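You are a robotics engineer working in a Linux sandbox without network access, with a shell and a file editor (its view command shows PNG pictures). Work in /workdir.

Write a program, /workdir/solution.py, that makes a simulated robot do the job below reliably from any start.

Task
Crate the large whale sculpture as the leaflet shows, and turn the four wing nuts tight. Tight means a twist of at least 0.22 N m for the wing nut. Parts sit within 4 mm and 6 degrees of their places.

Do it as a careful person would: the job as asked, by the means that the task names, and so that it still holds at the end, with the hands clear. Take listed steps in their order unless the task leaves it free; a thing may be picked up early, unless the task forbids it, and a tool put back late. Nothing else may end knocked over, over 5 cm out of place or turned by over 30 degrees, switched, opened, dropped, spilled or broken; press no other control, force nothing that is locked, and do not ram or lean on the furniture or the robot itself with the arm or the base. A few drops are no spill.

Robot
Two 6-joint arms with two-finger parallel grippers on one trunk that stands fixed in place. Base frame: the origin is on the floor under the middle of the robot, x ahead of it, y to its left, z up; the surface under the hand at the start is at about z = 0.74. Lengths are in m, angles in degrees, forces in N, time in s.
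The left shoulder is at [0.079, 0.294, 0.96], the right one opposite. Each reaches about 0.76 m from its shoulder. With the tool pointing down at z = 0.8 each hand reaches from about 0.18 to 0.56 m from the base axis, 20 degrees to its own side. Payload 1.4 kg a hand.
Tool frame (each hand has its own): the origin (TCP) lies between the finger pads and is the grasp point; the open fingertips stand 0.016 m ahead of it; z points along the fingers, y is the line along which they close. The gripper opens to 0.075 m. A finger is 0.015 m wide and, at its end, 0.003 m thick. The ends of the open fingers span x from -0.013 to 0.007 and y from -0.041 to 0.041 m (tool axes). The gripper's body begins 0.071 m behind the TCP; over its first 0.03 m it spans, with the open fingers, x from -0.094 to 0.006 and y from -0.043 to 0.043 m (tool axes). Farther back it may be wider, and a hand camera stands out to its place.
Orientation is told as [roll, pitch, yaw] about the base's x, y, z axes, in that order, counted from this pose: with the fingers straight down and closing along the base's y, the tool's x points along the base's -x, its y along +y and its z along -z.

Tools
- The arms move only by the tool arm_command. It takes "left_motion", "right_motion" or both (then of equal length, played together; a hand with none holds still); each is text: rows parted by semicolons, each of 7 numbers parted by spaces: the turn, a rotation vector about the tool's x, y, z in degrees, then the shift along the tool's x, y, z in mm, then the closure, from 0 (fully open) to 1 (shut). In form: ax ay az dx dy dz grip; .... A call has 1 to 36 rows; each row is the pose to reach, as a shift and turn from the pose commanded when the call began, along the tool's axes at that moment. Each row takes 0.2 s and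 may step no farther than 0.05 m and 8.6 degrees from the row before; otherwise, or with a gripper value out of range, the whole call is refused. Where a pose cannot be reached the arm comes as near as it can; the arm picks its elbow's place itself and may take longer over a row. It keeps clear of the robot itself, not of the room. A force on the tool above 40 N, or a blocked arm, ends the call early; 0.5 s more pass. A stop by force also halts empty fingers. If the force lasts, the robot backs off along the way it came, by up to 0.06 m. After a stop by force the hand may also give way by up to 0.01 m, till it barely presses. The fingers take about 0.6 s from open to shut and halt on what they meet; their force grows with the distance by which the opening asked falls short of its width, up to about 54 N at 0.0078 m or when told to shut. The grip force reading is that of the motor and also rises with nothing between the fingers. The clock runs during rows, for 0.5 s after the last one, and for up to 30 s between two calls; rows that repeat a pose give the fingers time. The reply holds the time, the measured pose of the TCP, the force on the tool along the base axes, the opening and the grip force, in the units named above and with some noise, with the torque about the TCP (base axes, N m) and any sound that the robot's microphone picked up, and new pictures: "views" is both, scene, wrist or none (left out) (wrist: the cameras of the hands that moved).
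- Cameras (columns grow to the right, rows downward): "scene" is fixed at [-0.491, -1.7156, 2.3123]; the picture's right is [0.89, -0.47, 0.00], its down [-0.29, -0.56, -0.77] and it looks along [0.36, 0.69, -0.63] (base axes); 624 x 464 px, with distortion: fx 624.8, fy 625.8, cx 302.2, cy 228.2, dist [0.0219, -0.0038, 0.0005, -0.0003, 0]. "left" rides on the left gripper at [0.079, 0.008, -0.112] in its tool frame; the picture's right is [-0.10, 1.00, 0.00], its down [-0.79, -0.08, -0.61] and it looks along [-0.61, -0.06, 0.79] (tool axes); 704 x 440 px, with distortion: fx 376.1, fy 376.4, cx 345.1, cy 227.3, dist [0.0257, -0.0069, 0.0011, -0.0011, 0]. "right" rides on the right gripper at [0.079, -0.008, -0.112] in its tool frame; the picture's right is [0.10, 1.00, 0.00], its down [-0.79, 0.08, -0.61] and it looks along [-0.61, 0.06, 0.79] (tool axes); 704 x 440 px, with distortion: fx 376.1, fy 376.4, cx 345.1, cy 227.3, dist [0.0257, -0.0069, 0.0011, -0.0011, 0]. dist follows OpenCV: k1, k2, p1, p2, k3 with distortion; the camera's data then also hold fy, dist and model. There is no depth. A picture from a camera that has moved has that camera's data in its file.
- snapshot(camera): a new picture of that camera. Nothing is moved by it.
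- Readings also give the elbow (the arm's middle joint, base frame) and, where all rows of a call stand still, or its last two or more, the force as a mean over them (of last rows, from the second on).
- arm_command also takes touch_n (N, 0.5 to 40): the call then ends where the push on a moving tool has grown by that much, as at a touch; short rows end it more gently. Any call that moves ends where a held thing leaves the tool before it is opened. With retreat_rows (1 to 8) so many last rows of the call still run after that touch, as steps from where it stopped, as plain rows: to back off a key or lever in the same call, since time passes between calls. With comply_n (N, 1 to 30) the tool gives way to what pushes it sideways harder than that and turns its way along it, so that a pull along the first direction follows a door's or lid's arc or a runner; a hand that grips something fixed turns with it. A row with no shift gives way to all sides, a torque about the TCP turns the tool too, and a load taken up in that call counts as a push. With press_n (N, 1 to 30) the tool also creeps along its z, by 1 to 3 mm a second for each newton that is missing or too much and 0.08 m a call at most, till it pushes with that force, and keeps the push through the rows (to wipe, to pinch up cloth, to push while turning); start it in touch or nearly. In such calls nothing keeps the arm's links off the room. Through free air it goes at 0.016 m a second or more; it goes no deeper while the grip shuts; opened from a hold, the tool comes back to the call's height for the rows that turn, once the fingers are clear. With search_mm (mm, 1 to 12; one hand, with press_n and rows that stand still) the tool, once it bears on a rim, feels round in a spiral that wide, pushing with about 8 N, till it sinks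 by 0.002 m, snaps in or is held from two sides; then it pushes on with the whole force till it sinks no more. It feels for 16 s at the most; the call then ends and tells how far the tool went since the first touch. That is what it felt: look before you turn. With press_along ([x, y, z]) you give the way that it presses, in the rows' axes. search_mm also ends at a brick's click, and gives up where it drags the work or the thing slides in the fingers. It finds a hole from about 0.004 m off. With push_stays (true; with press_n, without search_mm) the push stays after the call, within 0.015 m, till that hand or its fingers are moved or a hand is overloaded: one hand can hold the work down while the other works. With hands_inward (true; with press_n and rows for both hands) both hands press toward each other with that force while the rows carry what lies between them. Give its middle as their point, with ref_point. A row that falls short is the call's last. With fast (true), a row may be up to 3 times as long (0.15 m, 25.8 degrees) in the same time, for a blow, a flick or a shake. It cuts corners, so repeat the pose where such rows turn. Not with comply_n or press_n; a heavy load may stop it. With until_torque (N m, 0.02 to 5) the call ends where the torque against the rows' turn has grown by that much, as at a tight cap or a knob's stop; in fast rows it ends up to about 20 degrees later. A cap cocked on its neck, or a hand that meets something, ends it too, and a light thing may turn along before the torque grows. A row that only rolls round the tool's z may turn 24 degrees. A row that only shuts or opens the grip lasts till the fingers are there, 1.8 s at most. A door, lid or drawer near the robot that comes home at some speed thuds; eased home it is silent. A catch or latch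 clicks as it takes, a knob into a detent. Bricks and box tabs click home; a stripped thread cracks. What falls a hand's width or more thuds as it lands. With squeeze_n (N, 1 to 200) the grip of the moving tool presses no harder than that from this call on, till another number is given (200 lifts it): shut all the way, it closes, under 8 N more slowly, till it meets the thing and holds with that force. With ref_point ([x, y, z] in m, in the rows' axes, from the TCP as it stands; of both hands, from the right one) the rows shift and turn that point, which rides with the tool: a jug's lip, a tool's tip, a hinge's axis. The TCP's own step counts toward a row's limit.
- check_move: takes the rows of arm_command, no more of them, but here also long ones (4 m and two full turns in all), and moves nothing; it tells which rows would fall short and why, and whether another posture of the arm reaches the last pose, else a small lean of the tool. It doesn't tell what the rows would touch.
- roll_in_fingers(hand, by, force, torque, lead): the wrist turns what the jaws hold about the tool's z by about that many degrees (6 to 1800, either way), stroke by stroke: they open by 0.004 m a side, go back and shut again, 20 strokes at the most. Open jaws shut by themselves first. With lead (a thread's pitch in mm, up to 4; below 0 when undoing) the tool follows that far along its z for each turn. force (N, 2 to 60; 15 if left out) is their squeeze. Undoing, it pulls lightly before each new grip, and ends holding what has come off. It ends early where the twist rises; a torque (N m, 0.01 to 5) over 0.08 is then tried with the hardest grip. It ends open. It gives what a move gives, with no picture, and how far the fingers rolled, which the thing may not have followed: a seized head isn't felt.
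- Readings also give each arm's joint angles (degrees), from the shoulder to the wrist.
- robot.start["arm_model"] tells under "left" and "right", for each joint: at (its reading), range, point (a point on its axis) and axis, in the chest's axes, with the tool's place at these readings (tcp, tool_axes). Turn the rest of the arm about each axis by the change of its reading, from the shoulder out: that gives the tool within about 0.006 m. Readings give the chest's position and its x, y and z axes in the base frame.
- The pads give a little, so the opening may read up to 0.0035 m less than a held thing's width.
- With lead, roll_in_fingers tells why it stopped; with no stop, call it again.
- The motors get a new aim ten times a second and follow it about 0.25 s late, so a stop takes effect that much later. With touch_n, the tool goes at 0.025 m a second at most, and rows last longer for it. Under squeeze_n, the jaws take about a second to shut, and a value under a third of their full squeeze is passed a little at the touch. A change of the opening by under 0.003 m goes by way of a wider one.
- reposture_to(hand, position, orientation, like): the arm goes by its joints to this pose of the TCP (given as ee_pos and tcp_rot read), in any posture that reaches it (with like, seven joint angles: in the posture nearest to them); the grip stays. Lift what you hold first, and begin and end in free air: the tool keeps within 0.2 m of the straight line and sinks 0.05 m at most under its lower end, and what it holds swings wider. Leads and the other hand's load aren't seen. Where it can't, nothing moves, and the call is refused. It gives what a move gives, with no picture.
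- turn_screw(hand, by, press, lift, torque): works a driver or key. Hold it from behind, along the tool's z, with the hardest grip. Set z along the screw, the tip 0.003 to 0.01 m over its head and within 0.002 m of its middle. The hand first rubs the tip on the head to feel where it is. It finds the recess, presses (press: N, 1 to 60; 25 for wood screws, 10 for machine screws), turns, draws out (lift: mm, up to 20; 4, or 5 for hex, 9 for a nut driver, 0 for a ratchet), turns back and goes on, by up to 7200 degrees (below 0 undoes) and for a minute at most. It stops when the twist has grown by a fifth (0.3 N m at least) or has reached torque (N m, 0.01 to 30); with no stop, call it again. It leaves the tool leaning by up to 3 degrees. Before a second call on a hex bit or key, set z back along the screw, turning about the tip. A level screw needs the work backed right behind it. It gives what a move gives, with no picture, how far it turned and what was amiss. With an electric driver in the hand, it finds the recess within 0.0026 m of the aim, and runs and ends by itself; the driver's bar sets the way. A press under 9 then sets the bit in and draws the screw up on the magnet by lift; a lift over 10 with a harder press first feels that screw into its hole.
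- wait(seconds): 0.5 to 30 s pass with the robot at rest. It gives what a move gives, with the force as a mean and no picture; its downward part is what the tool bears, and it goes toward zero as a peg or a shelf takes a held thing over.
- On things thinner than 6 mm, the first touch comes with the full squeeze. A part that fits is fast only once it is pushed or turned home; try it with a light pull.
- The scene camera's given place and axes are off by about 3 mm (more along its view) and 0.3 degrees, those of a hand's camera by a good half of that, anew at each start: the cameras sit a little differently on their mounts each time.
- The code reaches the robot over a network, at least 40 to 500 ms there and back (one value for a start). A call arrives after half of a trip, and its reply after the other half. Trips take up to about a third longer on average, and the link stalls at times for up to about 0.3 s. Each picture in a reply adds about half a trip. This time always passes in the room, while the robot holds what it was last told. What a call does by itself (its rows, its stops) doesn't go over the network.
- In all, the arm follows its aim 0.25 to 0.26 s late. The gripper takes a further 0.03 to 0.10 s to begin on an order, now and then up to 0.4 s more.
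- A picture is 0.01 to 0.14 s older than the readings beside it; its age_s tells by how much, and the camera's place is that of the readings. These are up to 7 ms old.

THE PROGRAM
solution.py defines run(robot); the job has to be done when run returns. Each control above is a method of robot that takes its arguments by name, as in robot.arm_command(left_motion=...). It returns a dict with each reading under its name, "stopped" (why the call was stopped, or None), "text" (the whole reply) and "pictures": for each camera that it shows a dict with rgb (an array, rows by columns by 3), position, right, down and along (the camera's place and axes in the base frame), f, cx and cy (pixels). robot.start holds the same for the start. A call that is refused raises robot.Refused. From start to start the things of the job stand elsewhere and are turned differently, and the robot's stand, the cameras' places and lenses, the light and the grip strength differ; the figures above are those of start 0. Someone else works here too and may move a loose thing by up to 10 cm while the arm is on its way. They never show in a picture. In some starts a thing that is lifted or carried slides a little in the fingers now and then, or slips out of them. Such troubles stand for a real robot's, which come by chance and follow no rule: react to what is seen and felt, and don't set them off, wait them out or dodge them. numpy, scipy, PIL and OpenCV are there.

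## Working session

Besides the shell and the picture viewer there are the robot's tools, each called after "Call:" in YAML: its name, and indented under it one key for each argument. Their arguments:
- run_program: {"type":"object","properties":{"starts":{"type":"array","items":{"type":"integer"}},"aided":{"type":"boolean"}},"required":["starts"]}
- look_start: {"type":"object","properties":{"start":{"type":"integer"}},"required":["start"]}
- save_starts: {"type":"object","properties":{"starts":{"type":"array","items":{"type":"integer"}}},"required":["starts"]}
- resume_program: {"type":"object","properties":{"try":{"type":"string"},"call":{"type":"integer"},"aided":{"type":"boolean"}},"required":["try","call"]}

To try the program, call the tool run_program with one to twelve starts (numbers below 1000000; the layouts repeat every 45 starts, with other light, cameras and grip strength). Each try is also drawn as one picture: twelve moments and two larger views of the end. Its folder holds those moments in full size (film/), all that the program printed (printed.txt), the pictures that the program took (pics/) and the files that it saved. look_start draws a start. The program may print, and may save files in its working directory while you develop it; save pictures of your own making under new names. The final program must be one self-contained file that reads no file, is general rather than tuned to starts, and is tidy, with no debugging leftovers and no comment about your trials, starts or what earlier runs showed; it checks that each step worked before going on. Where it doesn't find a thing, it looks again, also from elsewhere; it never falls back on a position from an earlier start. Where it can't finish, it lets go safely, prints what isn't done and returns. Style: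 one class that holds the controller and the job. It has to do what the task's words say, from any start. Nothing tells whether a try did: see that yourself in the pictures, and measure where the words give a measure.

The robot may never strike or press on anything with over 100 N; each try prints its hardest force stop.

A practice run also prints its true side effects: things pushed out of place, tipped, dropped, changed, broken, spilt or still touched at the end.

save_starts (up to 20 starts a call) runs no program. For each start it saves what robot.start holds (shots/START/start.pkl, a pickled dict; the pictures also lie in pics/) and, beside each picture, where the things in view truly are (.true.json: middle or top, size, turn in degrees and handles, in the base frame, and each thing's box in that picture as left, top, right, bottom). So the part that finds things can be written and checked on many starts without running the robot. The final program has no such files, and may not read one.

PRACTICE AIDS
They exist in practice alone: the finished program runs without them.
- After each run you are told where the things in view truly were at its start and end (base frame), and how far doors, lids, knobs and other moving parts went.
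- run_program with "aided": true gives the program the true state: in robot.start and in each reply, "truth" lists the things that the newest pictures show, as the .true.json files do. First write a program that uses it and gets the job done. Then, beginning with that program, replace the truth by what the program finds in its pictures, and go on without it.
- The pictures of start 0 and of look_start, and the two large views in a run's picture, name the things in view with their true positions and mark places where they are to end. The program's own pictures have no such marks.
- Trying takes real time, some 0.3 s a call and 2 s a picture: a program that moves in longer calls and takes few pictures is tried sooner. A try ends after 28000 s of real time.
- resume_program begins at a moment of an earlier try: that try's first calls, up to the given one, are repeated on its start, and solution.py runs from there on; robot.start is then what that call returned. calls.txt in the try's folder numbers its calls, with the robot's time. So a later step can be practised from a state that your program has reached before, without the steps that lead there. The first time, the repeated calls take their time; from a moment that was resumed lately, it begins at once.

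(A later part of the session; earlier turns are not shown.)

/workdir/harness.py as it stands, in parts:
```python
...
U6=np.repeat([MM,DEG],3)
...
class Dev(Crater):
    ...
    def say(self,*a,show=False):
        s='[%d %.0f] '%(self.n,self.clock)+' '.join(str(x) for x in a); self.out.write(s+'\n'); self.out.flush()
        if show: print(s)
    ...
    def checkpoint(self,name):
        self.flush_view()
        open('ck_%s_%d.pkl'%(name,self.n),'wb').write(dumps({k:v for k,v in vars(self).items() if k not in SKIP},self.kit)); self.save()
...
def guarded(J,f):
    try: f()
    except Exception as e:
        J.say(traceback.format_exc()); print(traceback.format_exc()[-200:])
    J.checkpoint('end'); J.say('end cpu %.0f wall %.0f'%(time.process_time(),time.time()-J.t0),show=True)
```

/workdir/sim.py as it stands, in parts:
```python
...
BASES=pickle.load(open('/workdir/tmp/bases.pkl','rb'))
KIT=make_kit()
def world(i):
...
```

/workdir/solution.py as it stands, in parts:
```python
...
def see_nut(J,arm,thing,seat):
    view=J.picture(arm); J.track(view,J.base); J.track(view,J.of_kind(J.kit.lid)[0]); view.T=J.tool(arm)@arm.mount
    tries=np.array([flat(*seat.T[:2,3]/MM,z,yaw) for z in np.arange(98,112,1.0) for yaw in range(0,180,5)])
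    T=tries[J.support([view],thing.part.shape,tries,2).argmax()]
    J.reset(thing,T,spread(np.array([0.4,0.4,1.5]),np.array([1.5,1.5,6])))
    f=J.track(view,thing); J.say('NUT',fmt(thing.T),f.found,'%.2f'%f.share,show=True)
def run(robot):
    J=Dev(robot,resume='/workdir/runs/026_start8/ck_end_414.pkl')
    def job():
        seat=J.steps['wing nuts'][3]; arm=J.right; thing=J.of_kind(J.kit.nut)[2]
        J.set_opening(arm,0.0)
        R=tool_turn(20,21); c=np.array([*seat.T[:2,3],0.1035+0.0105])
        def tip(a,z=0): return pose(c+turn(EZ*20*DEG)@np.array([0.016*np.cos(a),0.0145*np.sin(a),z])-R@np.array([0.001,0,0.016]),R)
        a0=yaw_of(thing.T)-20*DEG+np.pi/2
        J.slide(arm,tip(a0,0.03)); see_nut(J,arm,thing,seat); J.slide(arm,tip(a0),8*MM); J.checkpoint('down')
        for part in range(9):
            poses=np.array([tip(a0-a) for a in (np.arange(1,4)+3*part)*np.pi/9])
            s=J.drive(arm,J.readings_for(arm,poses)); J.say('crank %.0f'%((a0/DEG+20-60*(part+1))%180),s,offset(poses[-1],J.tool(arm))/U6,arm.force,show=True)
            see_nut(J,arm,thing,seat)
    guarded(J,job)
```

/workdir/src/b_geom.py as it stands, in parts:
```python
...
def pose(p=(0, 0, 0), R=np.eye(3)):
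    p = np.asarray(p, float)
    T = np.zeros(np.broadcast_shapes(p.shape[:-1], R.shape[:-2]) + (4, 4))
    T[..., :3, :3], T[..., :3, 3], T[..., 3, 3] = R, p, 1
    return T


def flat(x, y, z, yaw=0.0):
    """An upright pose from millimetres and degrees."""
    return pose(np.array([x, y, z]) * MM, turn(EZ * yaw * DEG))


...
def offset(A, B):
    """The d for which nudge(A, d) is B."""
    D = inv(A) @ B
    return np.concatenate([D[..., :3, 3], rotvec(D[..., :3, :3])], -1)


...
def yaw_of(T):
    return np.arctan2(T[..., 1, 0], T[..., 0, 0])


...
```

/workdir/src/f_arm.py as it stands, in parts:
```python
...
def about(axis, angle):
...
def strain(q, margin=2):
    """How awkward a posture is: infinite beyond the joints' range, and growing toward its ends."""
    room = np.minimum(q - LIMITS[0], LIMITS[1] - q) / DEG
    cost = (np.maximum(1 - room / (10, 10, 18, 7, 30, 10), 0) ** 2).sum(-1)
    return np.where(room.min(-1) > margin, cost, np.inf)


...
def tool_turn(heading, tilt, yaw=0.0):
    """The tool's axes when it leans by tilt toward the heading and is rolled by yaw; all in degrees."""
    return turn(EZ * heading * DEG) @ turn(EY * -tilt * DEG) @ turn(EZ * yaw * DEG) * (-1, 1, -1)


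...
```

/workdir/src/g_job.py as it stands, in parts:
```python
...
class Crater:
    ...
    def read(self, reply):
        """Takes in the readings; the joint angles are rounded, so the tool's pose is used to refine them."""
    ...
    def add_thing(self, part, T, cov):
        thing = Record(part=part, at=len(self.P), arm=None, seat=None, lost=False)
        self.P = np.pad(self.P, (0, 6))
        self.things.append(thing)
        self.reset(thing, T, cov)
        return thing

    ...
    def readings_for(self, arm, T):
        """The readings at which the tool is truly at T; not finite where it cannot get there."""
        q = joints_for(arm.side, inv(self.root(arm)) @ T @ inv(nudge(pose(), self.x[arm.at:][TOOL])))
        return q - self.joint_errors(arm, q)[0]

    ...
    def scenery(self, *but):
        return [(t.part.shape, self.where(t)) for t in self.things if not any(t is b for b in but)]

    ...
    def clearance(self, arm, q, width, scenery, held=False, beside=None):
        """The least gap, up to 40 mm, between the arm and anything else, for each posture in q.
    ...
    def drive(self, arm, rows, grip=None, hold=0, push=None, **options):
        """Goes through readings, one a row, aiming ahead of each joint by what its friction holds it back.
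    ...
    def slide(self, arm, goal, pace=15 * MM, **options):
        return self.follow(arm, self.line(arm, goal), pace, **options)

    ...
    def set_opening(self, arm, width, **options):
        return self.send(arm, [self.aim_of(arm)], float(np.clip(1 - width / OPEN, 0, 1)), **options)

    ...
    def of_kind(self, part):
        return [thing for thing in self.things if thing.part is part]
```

View /workdir/tmp/a.png

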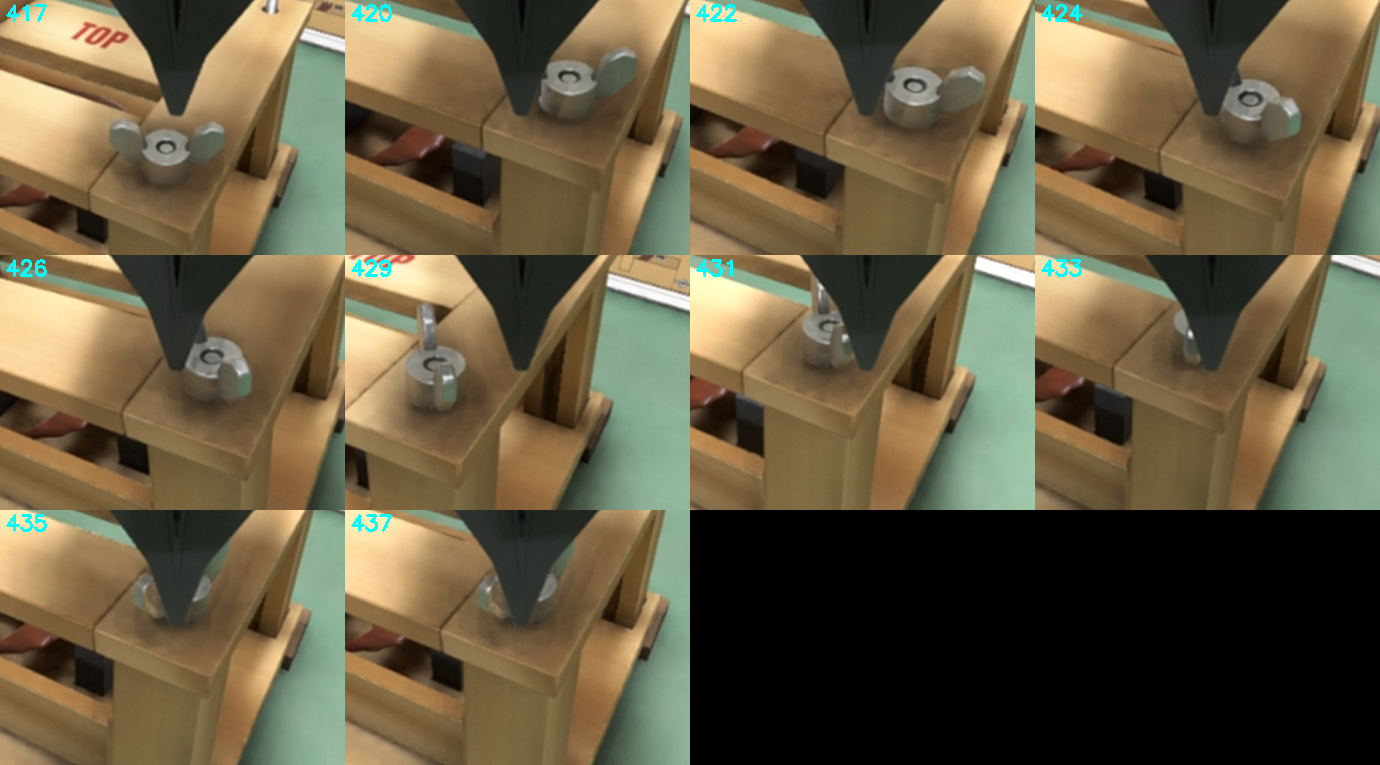

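```bash
cd /workdir; cat > t_st.py <<'E'
from sim import *
seen=set()
for i in range(45):
    key=tuple(BASES[i][:2].round(2))
    if key in seen: continue
    seen.add(key); J=world(i); J.things=[J.base]; J.add_thing(KIT.lid,flat(0,0,POST_TOP,90),np.zeros((6,6)))
    row=[]
    for x,y in RODS:
        best=(0,)
        for arm in J.arms:
            for tilt in range(-60,61,5):
                R=tool_turn(0,tilt); G=pose(EZ*0.010-R@(np.array([-1.5,0,10])*MM),R)
                yaws=np.arange(-360,360,5)
                ok=np.ones(len(yaws),bool)
                for z in (100,108):
                    q=J.readings_for(arm,flat(x,y,z)@about(2,yaws*DEG)@G)
                    ok&=np.isfinite(strain(q,3))&(q[:,2]>38*DEG)
                ok[1:]&=np.abs(np.diff(q,axis=0)).max(1)<25*DEG
                run=0
                for k,o in enumerate(ok):
                    run=run+5 if o else 0
                    if run-5-abs(tilt)*0.01>best[0]: best=(run-5-abs(tilt)*0.01,arm.name[0],tilt)
        row.append('%3.0f%s%3d'%best if best[0] else '   none')
    print(key,' | '.join(row))
E
python t_st.py | sed 's/np.float64//g' | sort
```

```text
((0.35), (-0.16)) 230r  0 | 240r-10 | 240r-10 | 270r-25
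((0.36), (-0.07)) 225l  5 | 235r  0 | 240l-10 | 260r-20
((0.37), (-0.04)) 230l  0 | 235r -5 | 245l-10 | 260r-20
((0.41), (-0.0)) 225l  5 | 225r  5 | 245l-10 | 240r-10
((0.41), (-0.05)) 180l 10 | 225r  0 | 235l -5 | 250r-15
((0.41), (-0.06)) 170l 10 | 230r  0 | 235l -5 | 245r-10
((0.41), (-0.07)) 165l 15 | 230r  0 | 235l -5 | 250r-15
((0.41), (-0.11)) 150l 30 | 230r  0 | 230l  0 | 250r-15
((0.41), (-0.15)) 160r 25 | 230r  0 | 235r -5 | 250r-15
((0.41), (-0.16)) 165r 20 | 230r  0 | 235r  0 | 250r-15
((0.42), (-0.15)) 155r 20 | 230r  0 | 235r -5 | 250r-15
((0.45), (-0.06)) 150l 40 | 225r  5 | 230l  0 | 240r -5
((0.45), (-0.16)) 150r 45 | 225r  5 | 230r  0 | 240r -5
((0.45), (-0.17)) 150r 45 | 225r  5 | 230r  0 | 245r-10
((0.46), (-0.02)) 150l 30 | 160r 25 | 235l -5 | 235r -5
((0.46), (-0.11)) 134l 55 | 225r  5 | 225l  5 | 240r-10
((0.46), (-0.15)) 140r 40 | 225r  5 | 230r  0 | 240r -5
((0.46), (-0.16)) 140r 40 | 225r  5 | 225r  0 | 240r-10
((0.46), (-0.17)) 145r 45 | 225r  5 | 230r  0 | 240r-10
((0.47), (-0.12)) 129l 60 | 175r 10 | 225l  5 | 240r -5
((0.47), (-0.15)) 140r 50 | 225r  5 | 225r  0 | 240r -5
((0.47), (-0.16)) 144r 60 | 225r  5 | 230r  0 | 240r-10
((0.5), (-0.06)) 129l 55 | 145r 35 | 225l  5 | 235r -5
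((0.5), (-0.17)) 129r 55 | 155r 40 | 225r  5 | 235r -5
((0.51), (-0.06)) 124l 55 | 140r 40 | 225l  5 | 230r  0
((0.51), (-0.11)) 114l 55 | 150r 50 | 165l 15 | 235r -5
((0.51), (-0.16)) 124r 60 | 150r 40 | 225r  5 | 235r -5
((0.52), (-0.01)) 130l 50 | 130r 50 | 225l  5 | 230r  0
((0.52), (-0.1)) 114l 55 | 140r 40 | 170l 20 | 230r  0
((0.52), (-0.11)) 114l 60 | 145r 40 | 160l 20 | 235r -5
((0.52), (-0.16)) 119r 60 | 145r 40 | 185r 10 | 235r -5
((0.53), (-0.15)) 114r 55 | 145r 45 | 165r 10 | 230r  0
((0.55), (-0.01)) 114l 55 | 124r 60 | 225l  5 | 225r  5
((0.55), (-0.07)) 109l 60 | 124r 50 | 160l 30 | 225r  5
```

```bash
cd /workdir; python - <<'E'
s=open('solution.py').read()
a=s.index('def run(robot)')
s=s[:a]+'''def run(robot):
    J=Dev(robot,resume='/workdir/runs/026_start8/ck_end_414.pkl')
    def job():
        seat=J.steps['wing nuts'][3]; arm=J.right; thing=J.of_kind(J.kit.nut)[2]
        R=tool_turn(0,0); G=pose(EZ*0.010-R@(np.array([-1.5,0,10])*MM),R)
        def tool(y,z): return flat(-63,-118,z,y)@G
        def arc(a,b,z,step): return J.readings_for(arm,np.array([tool(y,z) for y in np.linspace(a,b,1+int(np.ceil(abs(b-a)/step)))[1:]]))
        z=103.4; y0=114; now=np.degrees(yaw_of(J.tool(arm)*(-1,1,-1,1)))
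        J.set_opening(arm,0.052); J.slide(arm,tool(now,z))
        for k in range(10):
            J.drive(arm,arc(now,y0,z,8)); 
            if k%2==0 or k>5: see_nut(J,arm,thing,seat)
            J.checkpoint('open'); J.set_opening(arm,0.0)
            s=J.drive(arm,arc(y0,y0-180,z,8),until_torque=0.25); now=np.degrees(yaw_of(J.tool(arm)*(-1,1,-1,1)))
            J.say('turn w %.1f'%(arm.width/MM),s,'yaw %.1f'%now,offset(tool(now,z),J.tool(arm))/U6,arm.force,arm.torque,show=True)
            if s: J.checkpoint('stop'); break
            J.set_opening(arm,0.052); z-=0.5
        for k in range(12):
            s=J.drive(arm,arc(now-3*k,now-3*k-3,z,8),hold=2)
            J.say('more',s,'aim %.1f yaw %.1f'%(now-3*k-3,np.degrees(yaw_of(J.tool(arm)*(-1,1,-1,1)))),'w %.1f'%(arm.width/MM),arm.force,arm.torque,show=True)
            if k%4==3: see_nut(J,arm,thing,seat)
    guarded(J,job)
'''
open('solution.py','w').write(s)
E
```

```text
(no output)
```

Call:
resume_program:
  try: "026_start8"
  call: 414

```text
start 8: the program ran to its end; ended at 950 s after 70 calls; force stops 0; side effects: crate nut is still touched; picture: runs/028_start8/film.png
truly, at the start (base frame, m): foam cradle middle [0.561, 0.03, 0.758], turned 168.0 degrees; foam cradle middle [0.53, -0.169, 0.758], turned 77.0 degrees; large whale sculpture middle [0.601, 0.342, 0.761], turned -160.0 degrees; corner post middle [0.434, -0.201, 0.787], turned -114.0 degrees; corner post middle [0.34, -0.238, 0.787], turned 93.0 degrees; corner post middle [0.579, -0.341, 0.787], turned -77.0 degrees; corner post middle [0.61, -0.145, 0.787], turned 56.0 degrees; long slat middle [0.323, 0.275, 0.768], turned 0.0 degrees; long slat middle [0.323, 0.241, 0.768], turned 0.0 degrees; long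 slat middle [0.323, 0.207, 0.768], turned 0.0 degrees; long slat middle [0.323, 0.173, 0.768], turned 0.0 degrees; short slat middle [0.411, 0.459, 0.768], turned -5.0 degrees; short slat middle [0.408, 0.425, 0.768], turned -5.0 degrees; short slat middle [0.406, 0.392, 0.768], turned -5.0 degrees; short slat middle [0.403, 0.358, 0.768], turned -5.0 degrees; crate lid middle [0.369, -0.463, 0.756], turned -179.0 degrees
truly, at the end (base frame, m): foam cradle middle [0.409, 0.01, 0.779], turned 0.0 degrees; large whale sculpture middle [0.409, -0.014, 0.802], turned -90.0 degrees; corner post middle [0.347, 0.106, 0.809], turned -91.0 degrees; corner post middle [0.345, -0.13, 0.809], turned 0.0 degrees; corner post middle [0.471, -0.131, 0.809], turned 90.0 degrees; corner post middle [0.473, 0.105, 0.809], turned 178.0 degrees; long slat middle [0.322, 0.275, 0.768], turned 0.0 degrees; long slat middle [0.323, 0.241, 0.768], turned 0.0 degrees; long slat middle [0.346, -0.013, 0.789], turned -91.0 degrees; long slat middle [0.323, 0.173, 0.768], turned 0.0 degrees; short slat middle [0.411, 0.459, 0.768], turned -5.0 degrees; short slat middle [0.408, 0.425, 0.768], turned -5.0 degrees; short slat middle [0.406, 0.392, 0.768], turned -5.0 degrees; short slat middle [0.403, 0.358, 0.768], turned -5.0 degrees; crate lid middle [0.41, -0.012, 0.872], turned -91.0 degrees; wing nut middle [0.276, 0.114, 0.749], turned -109.0 degrees
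resumed /workdir/runs/026_start8/ck_end_414.pkl 803.0 803.0
[419 814] NUT (-62.9 -118.1 103.8|0.1 -1.2 113.3) True 0.86
[422 822] turn w 14.7 None yaw -65.5 [ 0.27 -0.99 -0.05  0.13 -0.2   0.  ] [1.5 0.8 0. ] [ 0.08 -0.15  0.03]
[428 838] turn w 15.1 None yaw -65.5 [ 0.72 -1.2  -1.11  0.18 -0.2   0.  ] [2.9 1.9 1.5] [-0.06  0.04  0.08]
[432 846] NUT (-63.0 -118.2 103.2|-1.1 -0.9 116.0) True 0.88
[435 855] turn w 14.9 None yaw -65.5 [ 1.93 -1.21  0.56  0.15  0.38 -0.  ] [ 3.   1.4 -0.1] [-0.06  0.3   0.05]
[441 872] turn w 14.8 None yaw -65.6 [ 2.47 -1.    0.37  0.35  0.48 -0.  ] [ 1.8  1.  -1.6] [ 0.16 -0.06  0.09]
[445 880] NUT (-63.0 -118.1 101.8|-0.1 -0.5 117.7) True 0.87
[448 889] turn w 15.0 None yaw -65.5 [ 2.96 -1.17  0.07  0.01  0.52 -0.  ] [1.4 1.2 1.5] [-0.13 -0.06  0.05]
[454 905] turn w 13.9 None yaw -64.0 [ 1.47 -1.04 -0.81 -0.3  -0.01 -0.  ] [3.  1.2 0.7] [-0.08  0.14  0.31]
[458 914] NUT (-63.0 -118.3 101.1|0.0 -0.2 139.2) True 0.87
[460 917] turn w 14.1 stopped in row 3 (right hand): the torque grew by the amount asked; the commanded pose is now the measured one yaw 102.2 [ 1.33  0.72  0.11 -0.4   0.6   0.  ] [0.3 1.4 1.4] [-0.05  0.01 -0.01]
[461 919] more None aim 99.2 yaw 100.9 w 14.1 [-0.2  -0.88  0.97] [0.02 0.02 0.2 ]
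[462 920] more None aim 96.2 yaw 98.5 w 14.2 [-1.13 -1.97  0.02] [ 0.17 -0.08  0.5 ]
[463 922] more None aim 93.2 yaw 95.7 w 14.2 [-2.05 -2.44  0.17] [ 0.06 -0.18  0.54]
[464 923] more None aim 90.2 yaw 92.9 w 14.1 [-2.75 -2.72 -0.31] [ 0.   -0.32  0.58]
[468 928] NUT (-63.4 -118.0 100.5|-0.7 0.6 118.1) True 0.86
[469 930] more None aim 87.2 yaw 90.0 w 14.0 [-2.67 -3.03  0.02] [ 0.04 -0.19  0.61]
[470 931] more None aim 84.2 yaw 87.0 w 14.1 [-3.29 -3.04  0.  ] [ 0.02 -0.29  0.66]
[471 933] more None aim 81.2 yaw 84.4 w 14.1 [-3.73 -3.11 -0.28] [ 0.   -0.33  0.7 ]
[472 934] more None aim 78.2 yaw 81.5 w 14.2 [-2.99 -3.06 -0.1 ] [ 0.09 -0.19  0.69]
[476 939] NUT (-63.2 -117.9 100.7|-0.1 0.2 105.1) True 0.81
[477 941] more None aim 75.2 yaw 78.6 w 14.2 [-3.   -2.05  0.07] [-0.02 -0.35  0.78]
[478 942] more None aim 72.2 yaw 76.0 w 14.2 [-4.45 -2.3  -0.06] [ 0.03 -0.28  0.8 ]
[479 944] more None aim 69.2 yaw 73.4 w 14.2 [-3.16 -3.08 -0.03] [ 0.16 -0.29  0.88]
[480 945] more None aim 66.2 yaw 70.8 w 14.2 [-4.3  -3.08  0.43] [ 0.5  -0.5   1.05]
[484 950] NUT (-63.2 -118.0 101.2|0.6 0.2 94.6) True 0.88
[484 950] end cpu 4 wall 258
```

```bash
cd /workdir; grep -v track runs/028_start8/trace.txt
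```

```text
[419 814] NUT (-62.9 -118.1 103.8|0.1 -1.2 113.3) True 0.86
[422 822] turn w 14.7 None yaw -65.5 [ 0.27 -0.99 -0.05  0.13 -0.2   0.  ] [1.5 0.8 0. ] [ 0.08 -0.15  0.03]
[428 838] turn w 15.1 None yaw -65.5 [ 0.72 -1.2  -1.11  0.18 -0.2   0.  ] [2.9 1.9 1.5] [-0.06  0.04  0.08]
[432 846] NUT (-63.0 -118.2 103.2|-1.1 -0.9 116.0) True 0.88
[435 855] turn w 14.9 None yaw -65.5 [ 1.93 -1.21  0.56  0.15  0.38 -0.  ] [ 3.   1.4 -0.1] [-0.06  0.3   0.05]
[441 872] turn w 14.8 None yaw -65.6 [ 2.47 -1.    0.37  0.35  0.48 -0.  ] [ 1.8  1.  -1.6] [ 0.16 -0.06  0.09]
[445 880] NUT (-63.0 -118.1 101.8|-0.1 -0.5 117.7) True 0.87
[448 889] turn w 15.0 None yaw -65.5 [ 2.96 -1.17  0.07  0.01  0.52 -0.  ] [1.4 1.2 1.5] [-0.13 -0.06  0.05]
[454 905] turn w 13.9 None yaw -64.0 [ 1.47 -1.04 -0.81 -0.3  -0.01 -0.  ] [3.  1.2 0.7] [-0.08  0.14  0.31]
[458 914] NUT (-63.0 -118.3 101.1|0.0 -0.2 139.2) True 0.87
[460 917] STOPPED arm_command stopped in row 3 (right hand): the torque grew by the amount asked; the commanded pose is now the measured one
[460 917] turn w 14.1 stopped in row 3 (right hand): the torque grew by the amount asked; the commanded pose is now the measured one yaw 102.2 [ 1.33  0.72  0.11 -0.4   0.6   0.  ] [0.3 1.4 1.4] [-0.05  0.01 -0.01]
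[461 919] more None aim 99.2 yaw 100.9 w 14.1 [-0.2  -0.88  0.97] [0.02 0.02 0.2 ]
[462 920] more None aim 96.2 yaw 98.5 w 14.2 [-1.13 -1.97  0.02] [ 0.17 -0.08  0.5 ]
[463 922] more None aim 93.2 yaw 95.7 w 14.2 [-2.05 -2.44  0.17] [ 0.06 -0.18  0.54]
[464 923] more None aim 90.2 yaw 92.9 w 14.1 [-2.75 -2.72 -0.31] [ 0.   -0.32  0.58]
[468 928] NUT (-63.4 -118.0 100.5|-0.7 0.6 118.1) True 0.86
[469 930] more None aim 87.2 yaw 90.0 w 14.0 [-2.67 -3.03  0.02] [ 0.04 -0.19  0.61]
[470 931] more None aim 84.2 yaw 87.0 w 14.1 [-3.29 -3.04  0.  ] [ 0.02 -0.29  0.66]
[471 933] more None aim 81.2 yaw 84.4 w 14.1 [-3.73 -3.11 -0.28] [ 0.   -0.33  0.7 ]
[472 934] more None aim 78.2 yaw 81.5 w 14.2 [-2.99 -3.06 -0.1 ] [ 0.09 -0.19  0.69]
[476 939] NUT (-63.2 -117.9 100.7|-0.1 0.2 105.1) True 0.81
[477 941] more None aim 75.2 yaw 78.6 w 14.2 [-3.   -2.05  0.07] [-0.02 -0.35  0.78]
[478 942] more None aim 72.2 yaw 76.0 w 14.2 [-4.45 -2.3  -0.06] [ 0.03 -0.28  0.8 ]
[479 944] more None aim 69.2 yaw 73.4 w 14.2 [-3.16 -3.08 -0.03] [ 0.16 -0.29  0.88]
[480 945] more None aim 66.2 yaw 70.8 w 14.2 [-4.3  -3.08  0.43] [ 0.5  -0.5   1.05]
[484 950] NUT (-63.2 -118.0 101.2|0.6 0.2 94.6) True 0.88
[484 950] end cpu 4 wall 258
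```

```bash
cd /workdir; cat > t_st.py <<'E'
from sim import *
seen=set()
for i in range(45):
    key=tuple(BASES[i][:2].round(2))
    if key in seen or key[0]<0.44: continue
    seen.add(key); J=world(i); J.things=[J.base]; J.add_thing(KIT.lid,flat(0,0,POST_TOP,90),np.zeros((6,6)))
    row=[]
    for x,y in RODS[:3]:
        best=(0,)
        for arm in J.arms:
            for tilt in range(-60,61,5):
                R=tool_turn(0,tilt); G=pose(EZ*0.010-R@(np.array([-1.5,0,10])*MM),R)
                yaws=np.arange(-360,360,5)
                ok=np.ones(len(yaws),bool)
                for z in (108,101):
                    q=J.readings_for(arm,flat(x,y,z)@about(2,yaws*DEG)@G)
                    ok&=np.isfinite(strain(q,2))&(q[:,2]>36*DEG)
                ok[1:]&=np.abs(np.diff(q,axis=0)).max(1)<25*DEG
                if ok.any(): ok[ok]=J.clearance(arm,q[ok],0.052,J.scenery(),beside=PARKED)>0.002
                run=0
                for k,o in enumerate(ok):
                    run=run+5 if o else 0
                    if run-5-abs(tilt)*0.01>best[0]: best=(run-5-abs(tilt)*0.01,arm.name[0],tilt)
        row.append('%3.0f%s%3d'%best if best[0] else '   none')
    print(key,' | '.join(row))
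E
python t_st.py | sed 's/np.float64//g' | sort
```

```text
((0.45), (-0.06)) 150l 35 | 230r  5 | 235l  0
((0.45), (-0.16)) 140r 30 | 225r  5 | 235r  0
((0.45), (-0.17)) 145r 35 | 225r  5 | 235r  0
((0.46), (-0.02)) 155l 35 | 160r 20 | 235l -5
((0.46), (-0.11)) 115l 35 | 225r  5 | 225l  5
((0.46), (-0.15)) 130r 30 | 225r  5 | 230r  0
((0.46), (-0.16)) 135r 35 | 225r  5 | 235r  0
((0.46), (-0.17)) 135r 30 | 225r  5 | 230r  0
((0.47), (-0.12)) 105l 35 | 185r 10 | 230l  5
((0.47), (-0.15)) 130r 35 | 225r  5 | 235r  0
((0.47), (-0.16)) 130r 35 | 225r  5 | 235r  0
((0.5), (-0.06)) 100l 35 | 145r 35 | 225l  5
((0.5), (-0.17)) 100r 35 | 155r 35 | 225r  5
((0.51), (-0.06)) 100l 35 | 135r 35 | 225l  5
((0.51), (-0.11))  70l 35 | 145r 35 | 170l 10
((0.51), (-0.16))  85r 35 | 145r 30 | 225r  5
((0.52), (-0.01)) 110l 35 | 115r 35 | 230l  0
((0.52), (-0.1))  65l 35 | 140r 35 | 170l 10
((0.52), (-0.11))  55l 35 | 140r 35 | 165l 25
((0.52), (-0.16))  75r 35 | 145r 35 | 195r 10
((0.53), (-0.15))  65r 35 | 135r 35 | 175r 10
((0.55), (-0.01))  70l 35 |  80r 35 | 230l  5
((0.55), (-0.07))  30l 35 | 100r 35 | 160l 25
```

```bash
cd /workdir; cat > t_st2.py <<'E'
from sim import *
for want in ((0.55,-0.07),(0.52,-0.11)):
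    i=[k for k in range(45) if tuple(BASES[k][:2].round(2))==want][0]
    J=world(i); J.things=[J.base]; J.add_thing(KIT.lid,flat(0,0,POST_TOP,90),np.zeros((6,6)))
    x,y=RODS[0]; print(i,want,[k for k in range(45) if BASES[k][0]>0.505 and BASES[k][1]<-0.05])
    for arm in J.arms:
        for tilt in range(25,96,5):
            R=tool_turn(0,tilt); G=pose(EZ*0.010-R@(np.array([-1.5,0,10])*MM),R)
            yaws=np.arange(-120,121,5)
            q=J.readings_for(arm,flat(x,y,103)@about(2,yaws*DEG)@G); d=np.degrees(q)
            c=J.clearance(arm,q,0.052,J.scenery(),beside=PARKED)
            s=''
            for k in range(len(yaws)):
                bad=[j for j in range(6) if not LIMITS[0][j]+2*DEG<q[k,j]<LIMITS[1][j]-2*DEG]
                s+=str(bad[0]+1) if bad else ('#' if c[k]>0.002 else 'c')
            print(arm.name[0],tilt,s)
E
python t_st2.py
```

```text
16 (0.55, -0.07) [16, 18, 22, 23, 25, 27, 31, 35, 43, 44]
l 25 3333333333333333333333333333333333333333333333333
l 30 3333333333333333333333333333333333333333333333333
l 35 333333333333333#########3333333333333333333333333
l 40 333333333333###############3333333333333333333333
l 45 3333333333###################33333333333333333333
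l 50 333333333#####################3333333333333333333
l 55 33333333##############ccccccccc333333333333333333
l 60 33333333##############cccccccccc33333333333333333
l 65 3333333###############cccccccccc33333333333333333
l 70 3333333###############cccccccccc33333333333333333
l 75 333333################ccccccccccc3333333333333333
l 80 333333################ccccccccccc3333333333333333
l 85 3333335###############ccccccccccc5333333333333333
l 90 3333355#########cccccccccccccccc55333333333333333
l 95 3333335###cccccccccccccccccccccc53333333333333333
r 25 3333333333333333333333333333333333333333333333333
r 30 3333333333333333333333333333333333333333333333333
r 35 3333333333333333333333333333333333333333333333333
r 40 3333333333333333333333333333333333333333333333333
r 45 3333333333333333333333333333######333333333333333
r 50 333333333333333333333333#######cccccc333333333333
r 55 33333333333333333333333cccccccccccccccc3333333333
r 60 3333333333333333333333cccccccccccccccccc333333333
r 65 333333333333333333333cccccccccccccccccccc33333333
r 70 33333333333333333333#ccccccccccccccccccccc3333333
r 75 3333333333333333333###cccccccccccccccccccc3333333
r 80 3333333333333333333###ccccccccccccccccccccc333333
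r 85 333333333333333333####cccccccccccccccccccccc33333
r 90 333333333333333333cccccccccccccccccccccccccc33333
r 95 3333333333333333333cccccccccccccccccccccccc333333
27 (0.52, -0.11) [16, 18, 22, 23, 25, 27, 31, 35, 43, 44]
l 25 3333333333333333333333333333333333333333333333333
l 30 3333333333333333333333333333333333333333333333333
l 35 333333333333#############333333333333333333333333
l 40 3333333333##################333333333333333333333
l 45 33333333#####################33333333333333333333
l 50 3333333#######################3333333333333333333
l 55 3333333###############ccccccccc333333333333333333
l 60 333333################ccccccccc333333333333333333
l 65 333333################cccccccccc33333333333333333
l 70 33333#################cccccccccc33333333333333333
l 75 33333#################cccccccccc33333333333333333
l 80 33333#################cccccccccc33333333333333333
l 85 333335################cccccccccc53333333333333333
l 90 333355##########ccccccccccccccc553333333333333333
l 95 333334####ccccc4444444ccccccccc433333333333333333
r 25 3333333333333333333333333333333333333333333333333
r 30 3333333333333333333333333333333333333333333333333
r 35 33333333333333333333333333##########3333333333333
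r 40 33333333333333333333333################3333333333
r 45 333333333333333333333###################333333333
r 50 33333333333333333333###########cccccccc##33333333
r 55 3333333333333333333##ccccccccccccccccccccc3333333
r 60 3333333333333333333##cccccccccccccccccccccc333333
r 65 333333333333333333###cccccccccccccccccccccc333333
r 70 333333333333333333###ccccccccccccccccccccccc33333
r 75 33333333333333333#####cccccccccccccccccccccc33333
r 80 33333333333333333#####cccccccccccccccccccccc33333
r 85 333333333333333335####cccccccccccccccccccccc53333
r 90 333333333333333355ccccccccccccccccccccccccc553333
r 95 333333333333333334cccccccccccc4ccccccccccccc33333
```

```bash
cd /workdir; grep -v "track.*\(base\|post\)" runs/020_start8/trace.txt | grep -v "^\[3[5-9]\|^\[4[0-3]" | cut -c1-170 | grep -v "track\|settle" | tail -45; grep -v "track.*\(base\|post\)" runs/020_start8/trace.txt | tail -14 | cut -c1-170; python show.py 020_start8 474-481 3 0.65
```

```text
[286 535] MOVE long slat (-84.7 253.2 -21.5|-0.6 -0.1 -0.1) left tilt 18/18 skew 0 pinch [ 0.  0. 30.] cost 2.8 seat (63.0 0.0 15.0|0.0 0.0 -90.0)
[294 551] grip w 6.8
[304 572] peck mean [-7.79  6.71 -8.34] z -11.8..-4.9 xy max 11.7 F [ 3.4 -2.   2.8] w 6.8
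[306 574] entered mean [-7.34  7.88 -8.71] z -17.8..0.4 xy max 12.2 F [ 2.83 -1.9   2.77] w 6.8
[307 578] peck mean [-26.26  19.04 -51.21] z -62.8..-39.6 xy max 37.3 F [ 0.1 -0.9 -0.8] w 6.8
[309 580] entered mean [-25.97  19.76 -50.94] z -65.0..-36.9 xy max 38.7 F [ 0.97 -0.54 -0.45] w 6.8
[310 584] bottom mean [-14.47   6.42  15.87] z 12.9..18.8 xy max 19.6 F [-2.65  0.4   1.35] w 6.8
[314 589] left mean [ 3.84 -0.21  4.29] z 0.9..7.6 xy max 6.9 F [ 0.71 -0.82 -0.86] w 16.2
[314 589] done long slat (66.0 0.4 4.3|2.3 -1.6 88.9) 
[314 589] MOVE short slat (2.4 473.6 -19.7|0.4 -0.2 -4.8) left tilt 24/24 skew 0 pinch [ 0.  0. 30.] cost 1.1 seat (0.0 118.0 0.0|0.0 0.0 0.0)
[323 606] grip w 7.0
[334 627] peck mean [-1.79  1.2  -9.49] z -9.9..-9.1 xy max 2.4 F [ 0.7 -0.3  1.4] w 7.0
[336 630] entered mean [-1.81  0.65 -8.81] z -9.2..-8.5 xy max 2.2 F [ 0.93 -0.42  1.24] w 7.0
[337 635] bottom mean [-0.75  1.46 -0.13] z -0.2..-0.1 xy max 1.7 F [ 0.9 -1.1  5.2] w 7.0
[341 641] left mean [-0.66  0.84 -0.14] z -0.2..-0.1 xy max 1.6 F [ 0.86 -0.49 -1.14] w 15.9
[341 641] done short slat (-0.7 118.5 -0.1|-1.0 -0.0 -0.3) 
[341 641] MOVE short slat (-5.2 370.8 -20.4|0.4 -0.1 -4.9) left tilt 36/36 skew 0 pinch [12.  0. 30.] cost 3.8 seat (0.0 -118.0 30.0|0.0 0.0 0.0)
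[445 865] peck mean [-3.01 -2.01 -2.5 ] z -4.2..-0.8 xy max 4.0 F [1.9 0.9 6.2] w 7.0
[447 868] entered mean [-3.03 -0.23  0.56] z -1.3..2.4 xy max 3.6 F [1.88 0.99 5.45] w 7.0
[448 871] peck mean [-1.97 -0.29  0.42] z -0.6..1.4 xy max 2.6 F [-1.1 -0.7  4.5] w 7.0
[449 874] peck mean [ 0.14 -2.67 -8.9 ] z -10.3..-7.5 xy max 3.0 F [-0.5  0.   0.5] w 7.0
[451 876] entered mean [  0.43  -2.75 -10.02] z -11.8..-8.2 xy max 3.2 F [-0.42 -0.04  0.57] w 7.0
[452 880] bottom mean [-0.26 -1.96 -0.49] z -0.9..-0.1 xy max 2.0 F [2.8 2.2 3.5] w 7.1
[456 886] left mean [0.23 0.6  0.27] z -1.0..1.5 xy max 2.0 F [-0.11  0.41 -0.75] w 15.9
[456 886] done long slat (63.2 0.4 44.3|0.1 0.6 89.2) 
[456 886] MOVE short slat (-2.9 404.6 -20.3|0.4 -0.1 -4.9) left tilt 6/6 skew 0 pinch [ 0.  0. 30.] cost 0.0 seat (0.0 118.0 44.0|0.0 0.0 0.0)
[464 899] grip w 6.8
[474 918] peck mean [-1.54  0.87 -8.11] z -8.4..-7.8 xy max 2.0 F [-1.5 -0.8  1.7] w 6.8
[476 920] entered mean [-1.35  0.7  -7.67] z -8.0..-7.3 xy max 1.8 F [-1.39  0.12  1.77] w 6.8
[477 924] bottom mean [-2.09  1.1  25.59] z 24.7..26.5 xy max 2.8 F [-2.6  0.1 14.3] w 6.8
[481 931] left mean [-0.69  0.72  0.  ] z 0.0..0.0 xy max 1.0 F [ 0.15  0.07 -1.05] w 16.1
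[481 931] done short slat (-0.7 118.7 44.0|0.0 0.0 -0.1) lost
[481 931] end cpu 35 wall 398
[470 910]   track right short slat NO share 0.72 seen 113 sur 66 [0. 0. 0. 0. 0. 0.]
[472 913]   track left short slat ok share 0.94 seen 55 sur 0 [ 0.04  0.05 -0.01  0.11 -0.03  0.  ]
[473 915]   track right short slat NO share 0.60 seen 114 sur 10 [0. 0. 0. 0. 0. 0.]
[473 915]   track right short slat NO share 0.60 seen 114 sur 10 [0. 0. 0. 0. 0. 0.]
[474 918] peck mean [-1.54  0.87 -8.11] z -8.4..-7.8 xy max 2.0 F [-1.5 -0.8  1.7] w 6.8
[475 919]   track left short slat ok share 0.92 seen 48 sur 0 [-0.28  0.04  0.21  0.12  0.1  -0.05]
[476 920]   track right short slat NO share 0.66 seen 109 sur 39 [0. 0. 0. 0. 0. 0.]
[476 920] entered mean [-1.35  0.7  -7.67] z -8.0..-7.3 xy max 1.8 F [-1.39  0.12  1.77] w 6.8
[477 924] bottom mean [-2.09  1.1  25.59] z 24.7..26.5 xy max 2.8 F [-2.6  0.1 14.3] w 6.8
[480 929]   track left short slat NO share 0.62 seen 78 sur 10 [0. 0. 0. 0. 0. 0.]
[481 931]   track right short slat NO share 0.47 seen 100 sur 12 [0. 0. 0. 0. 0. 0.]
[481 931] left mean [-0.69  0.72  0.  ] z 0.0..0.0 xy max 1.0 F [ 0.15  0.07 -1.05] w 16.1
[481 931] done short slat (-0.7 118.7 44.0|0.0 0.0 -0.1) lost
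[481 931] end cpu 35 wall 398
```

View /workdir/tmp/a.png

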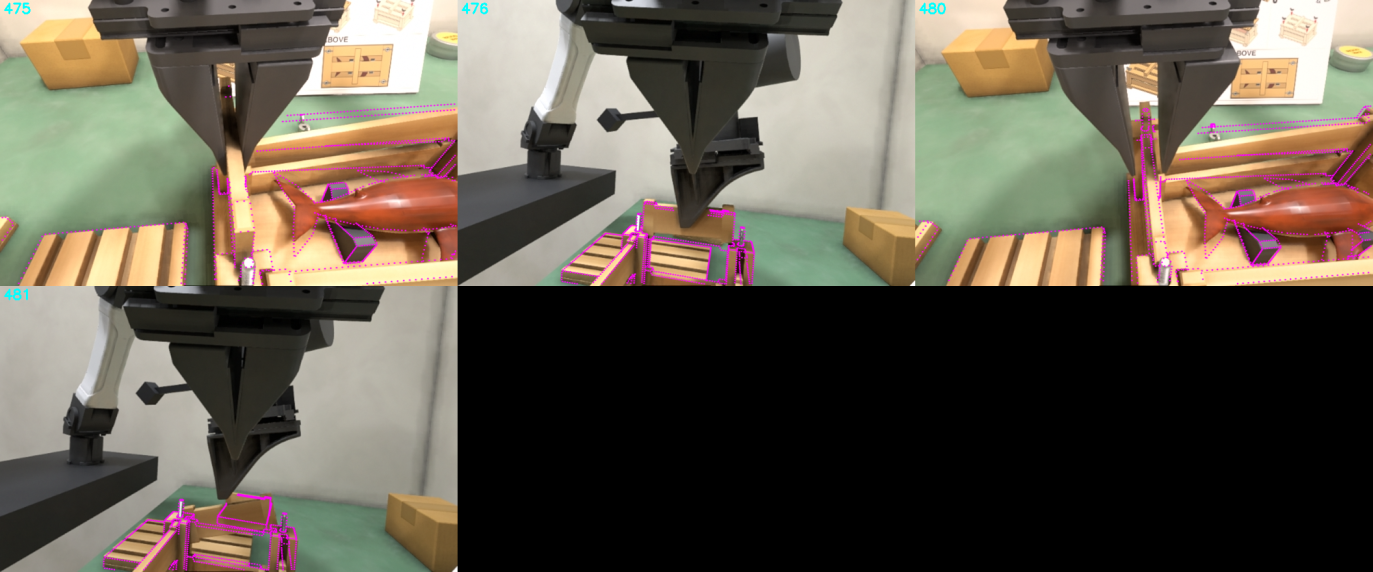

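```bash
cd /workdir; python show.py 020_start8 473,476,481 3 2 240,15,470,150; cp tmp/a.png tmp/b.png;  python show.py 020_start8 473,476,481 3 2 240,15,470,150 raw; python -c "
import cv2,numpy as np
cv2.imwrite('tmp/a.png',np.vstack([cv2.imread('tmp/b.png'),cv2.imread('tmp/a.png')]))"; grep "^\[4[67]" runs/020_start8/trace.txt | grep "track right" | cut -c1-150
```

```text
[470 910]   track right base ok share 0.69 seen 30 sur 2 [ 1.7  -1.7  -1.07 -0.29 -0.17 -0.15]
[470 910]   track right post ok share 0.86 seen 94 sur 7 [-0.12 -2.09  2.43 -0.25  0.17  0.22]
[470 910]   track right post ok share 0.80 seen 126 sur 2 [-0.53  0.33 -0.38  0.04 -0.02 -0.02]
[470 910]   track right short slat NO share 0.72 seen 113 sur 66 [0. 0. 0. 0. 0. 0.]
[473 915]   track right base ok share 0.79 seen 29 sur 1 [ 0.06  0.08 -0.29 -0.03 -0.01  0.01]
[473 915]   track right post ok share 0.85 seen 88 sur 1 [0.1  0.08 0.12 0.04 0.02 0.1 ]
[473 915]   track right post ok share 0.79 seen 113 sur 0 [-0.14  0.04 -0.04  0.   -0.   -0.01]
[473 915]   track right short slat NO share 0.60 seen 114 sur 10 [0. 0. 0. 0. 0. 0.]
[473 915]   track right short slat NO share 0.60 seen 114 sur 10 [0. 0. 0. 0. 0. 0.]
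[476 920]   track right base ok share 0.76 seen 29 sur 1 [-0.01  0.48 -0.26 -0.02  0.02 -0.01]
[476 920]   track right post ok share 0.76 seen 104 sur 1 [-0.51 -0.2   0.12 -0.12  0.03 -0.  ]
[476 920]   track right post ok share 0.84 seen 85 sur 1 [ 0.08  0.32  0.07  0.01 -0.01  0.11]
[476 920]   track right short slat NO share 0.66 seen 109 sur 39 [0. 0. 0. 0. 0. 0.]
```

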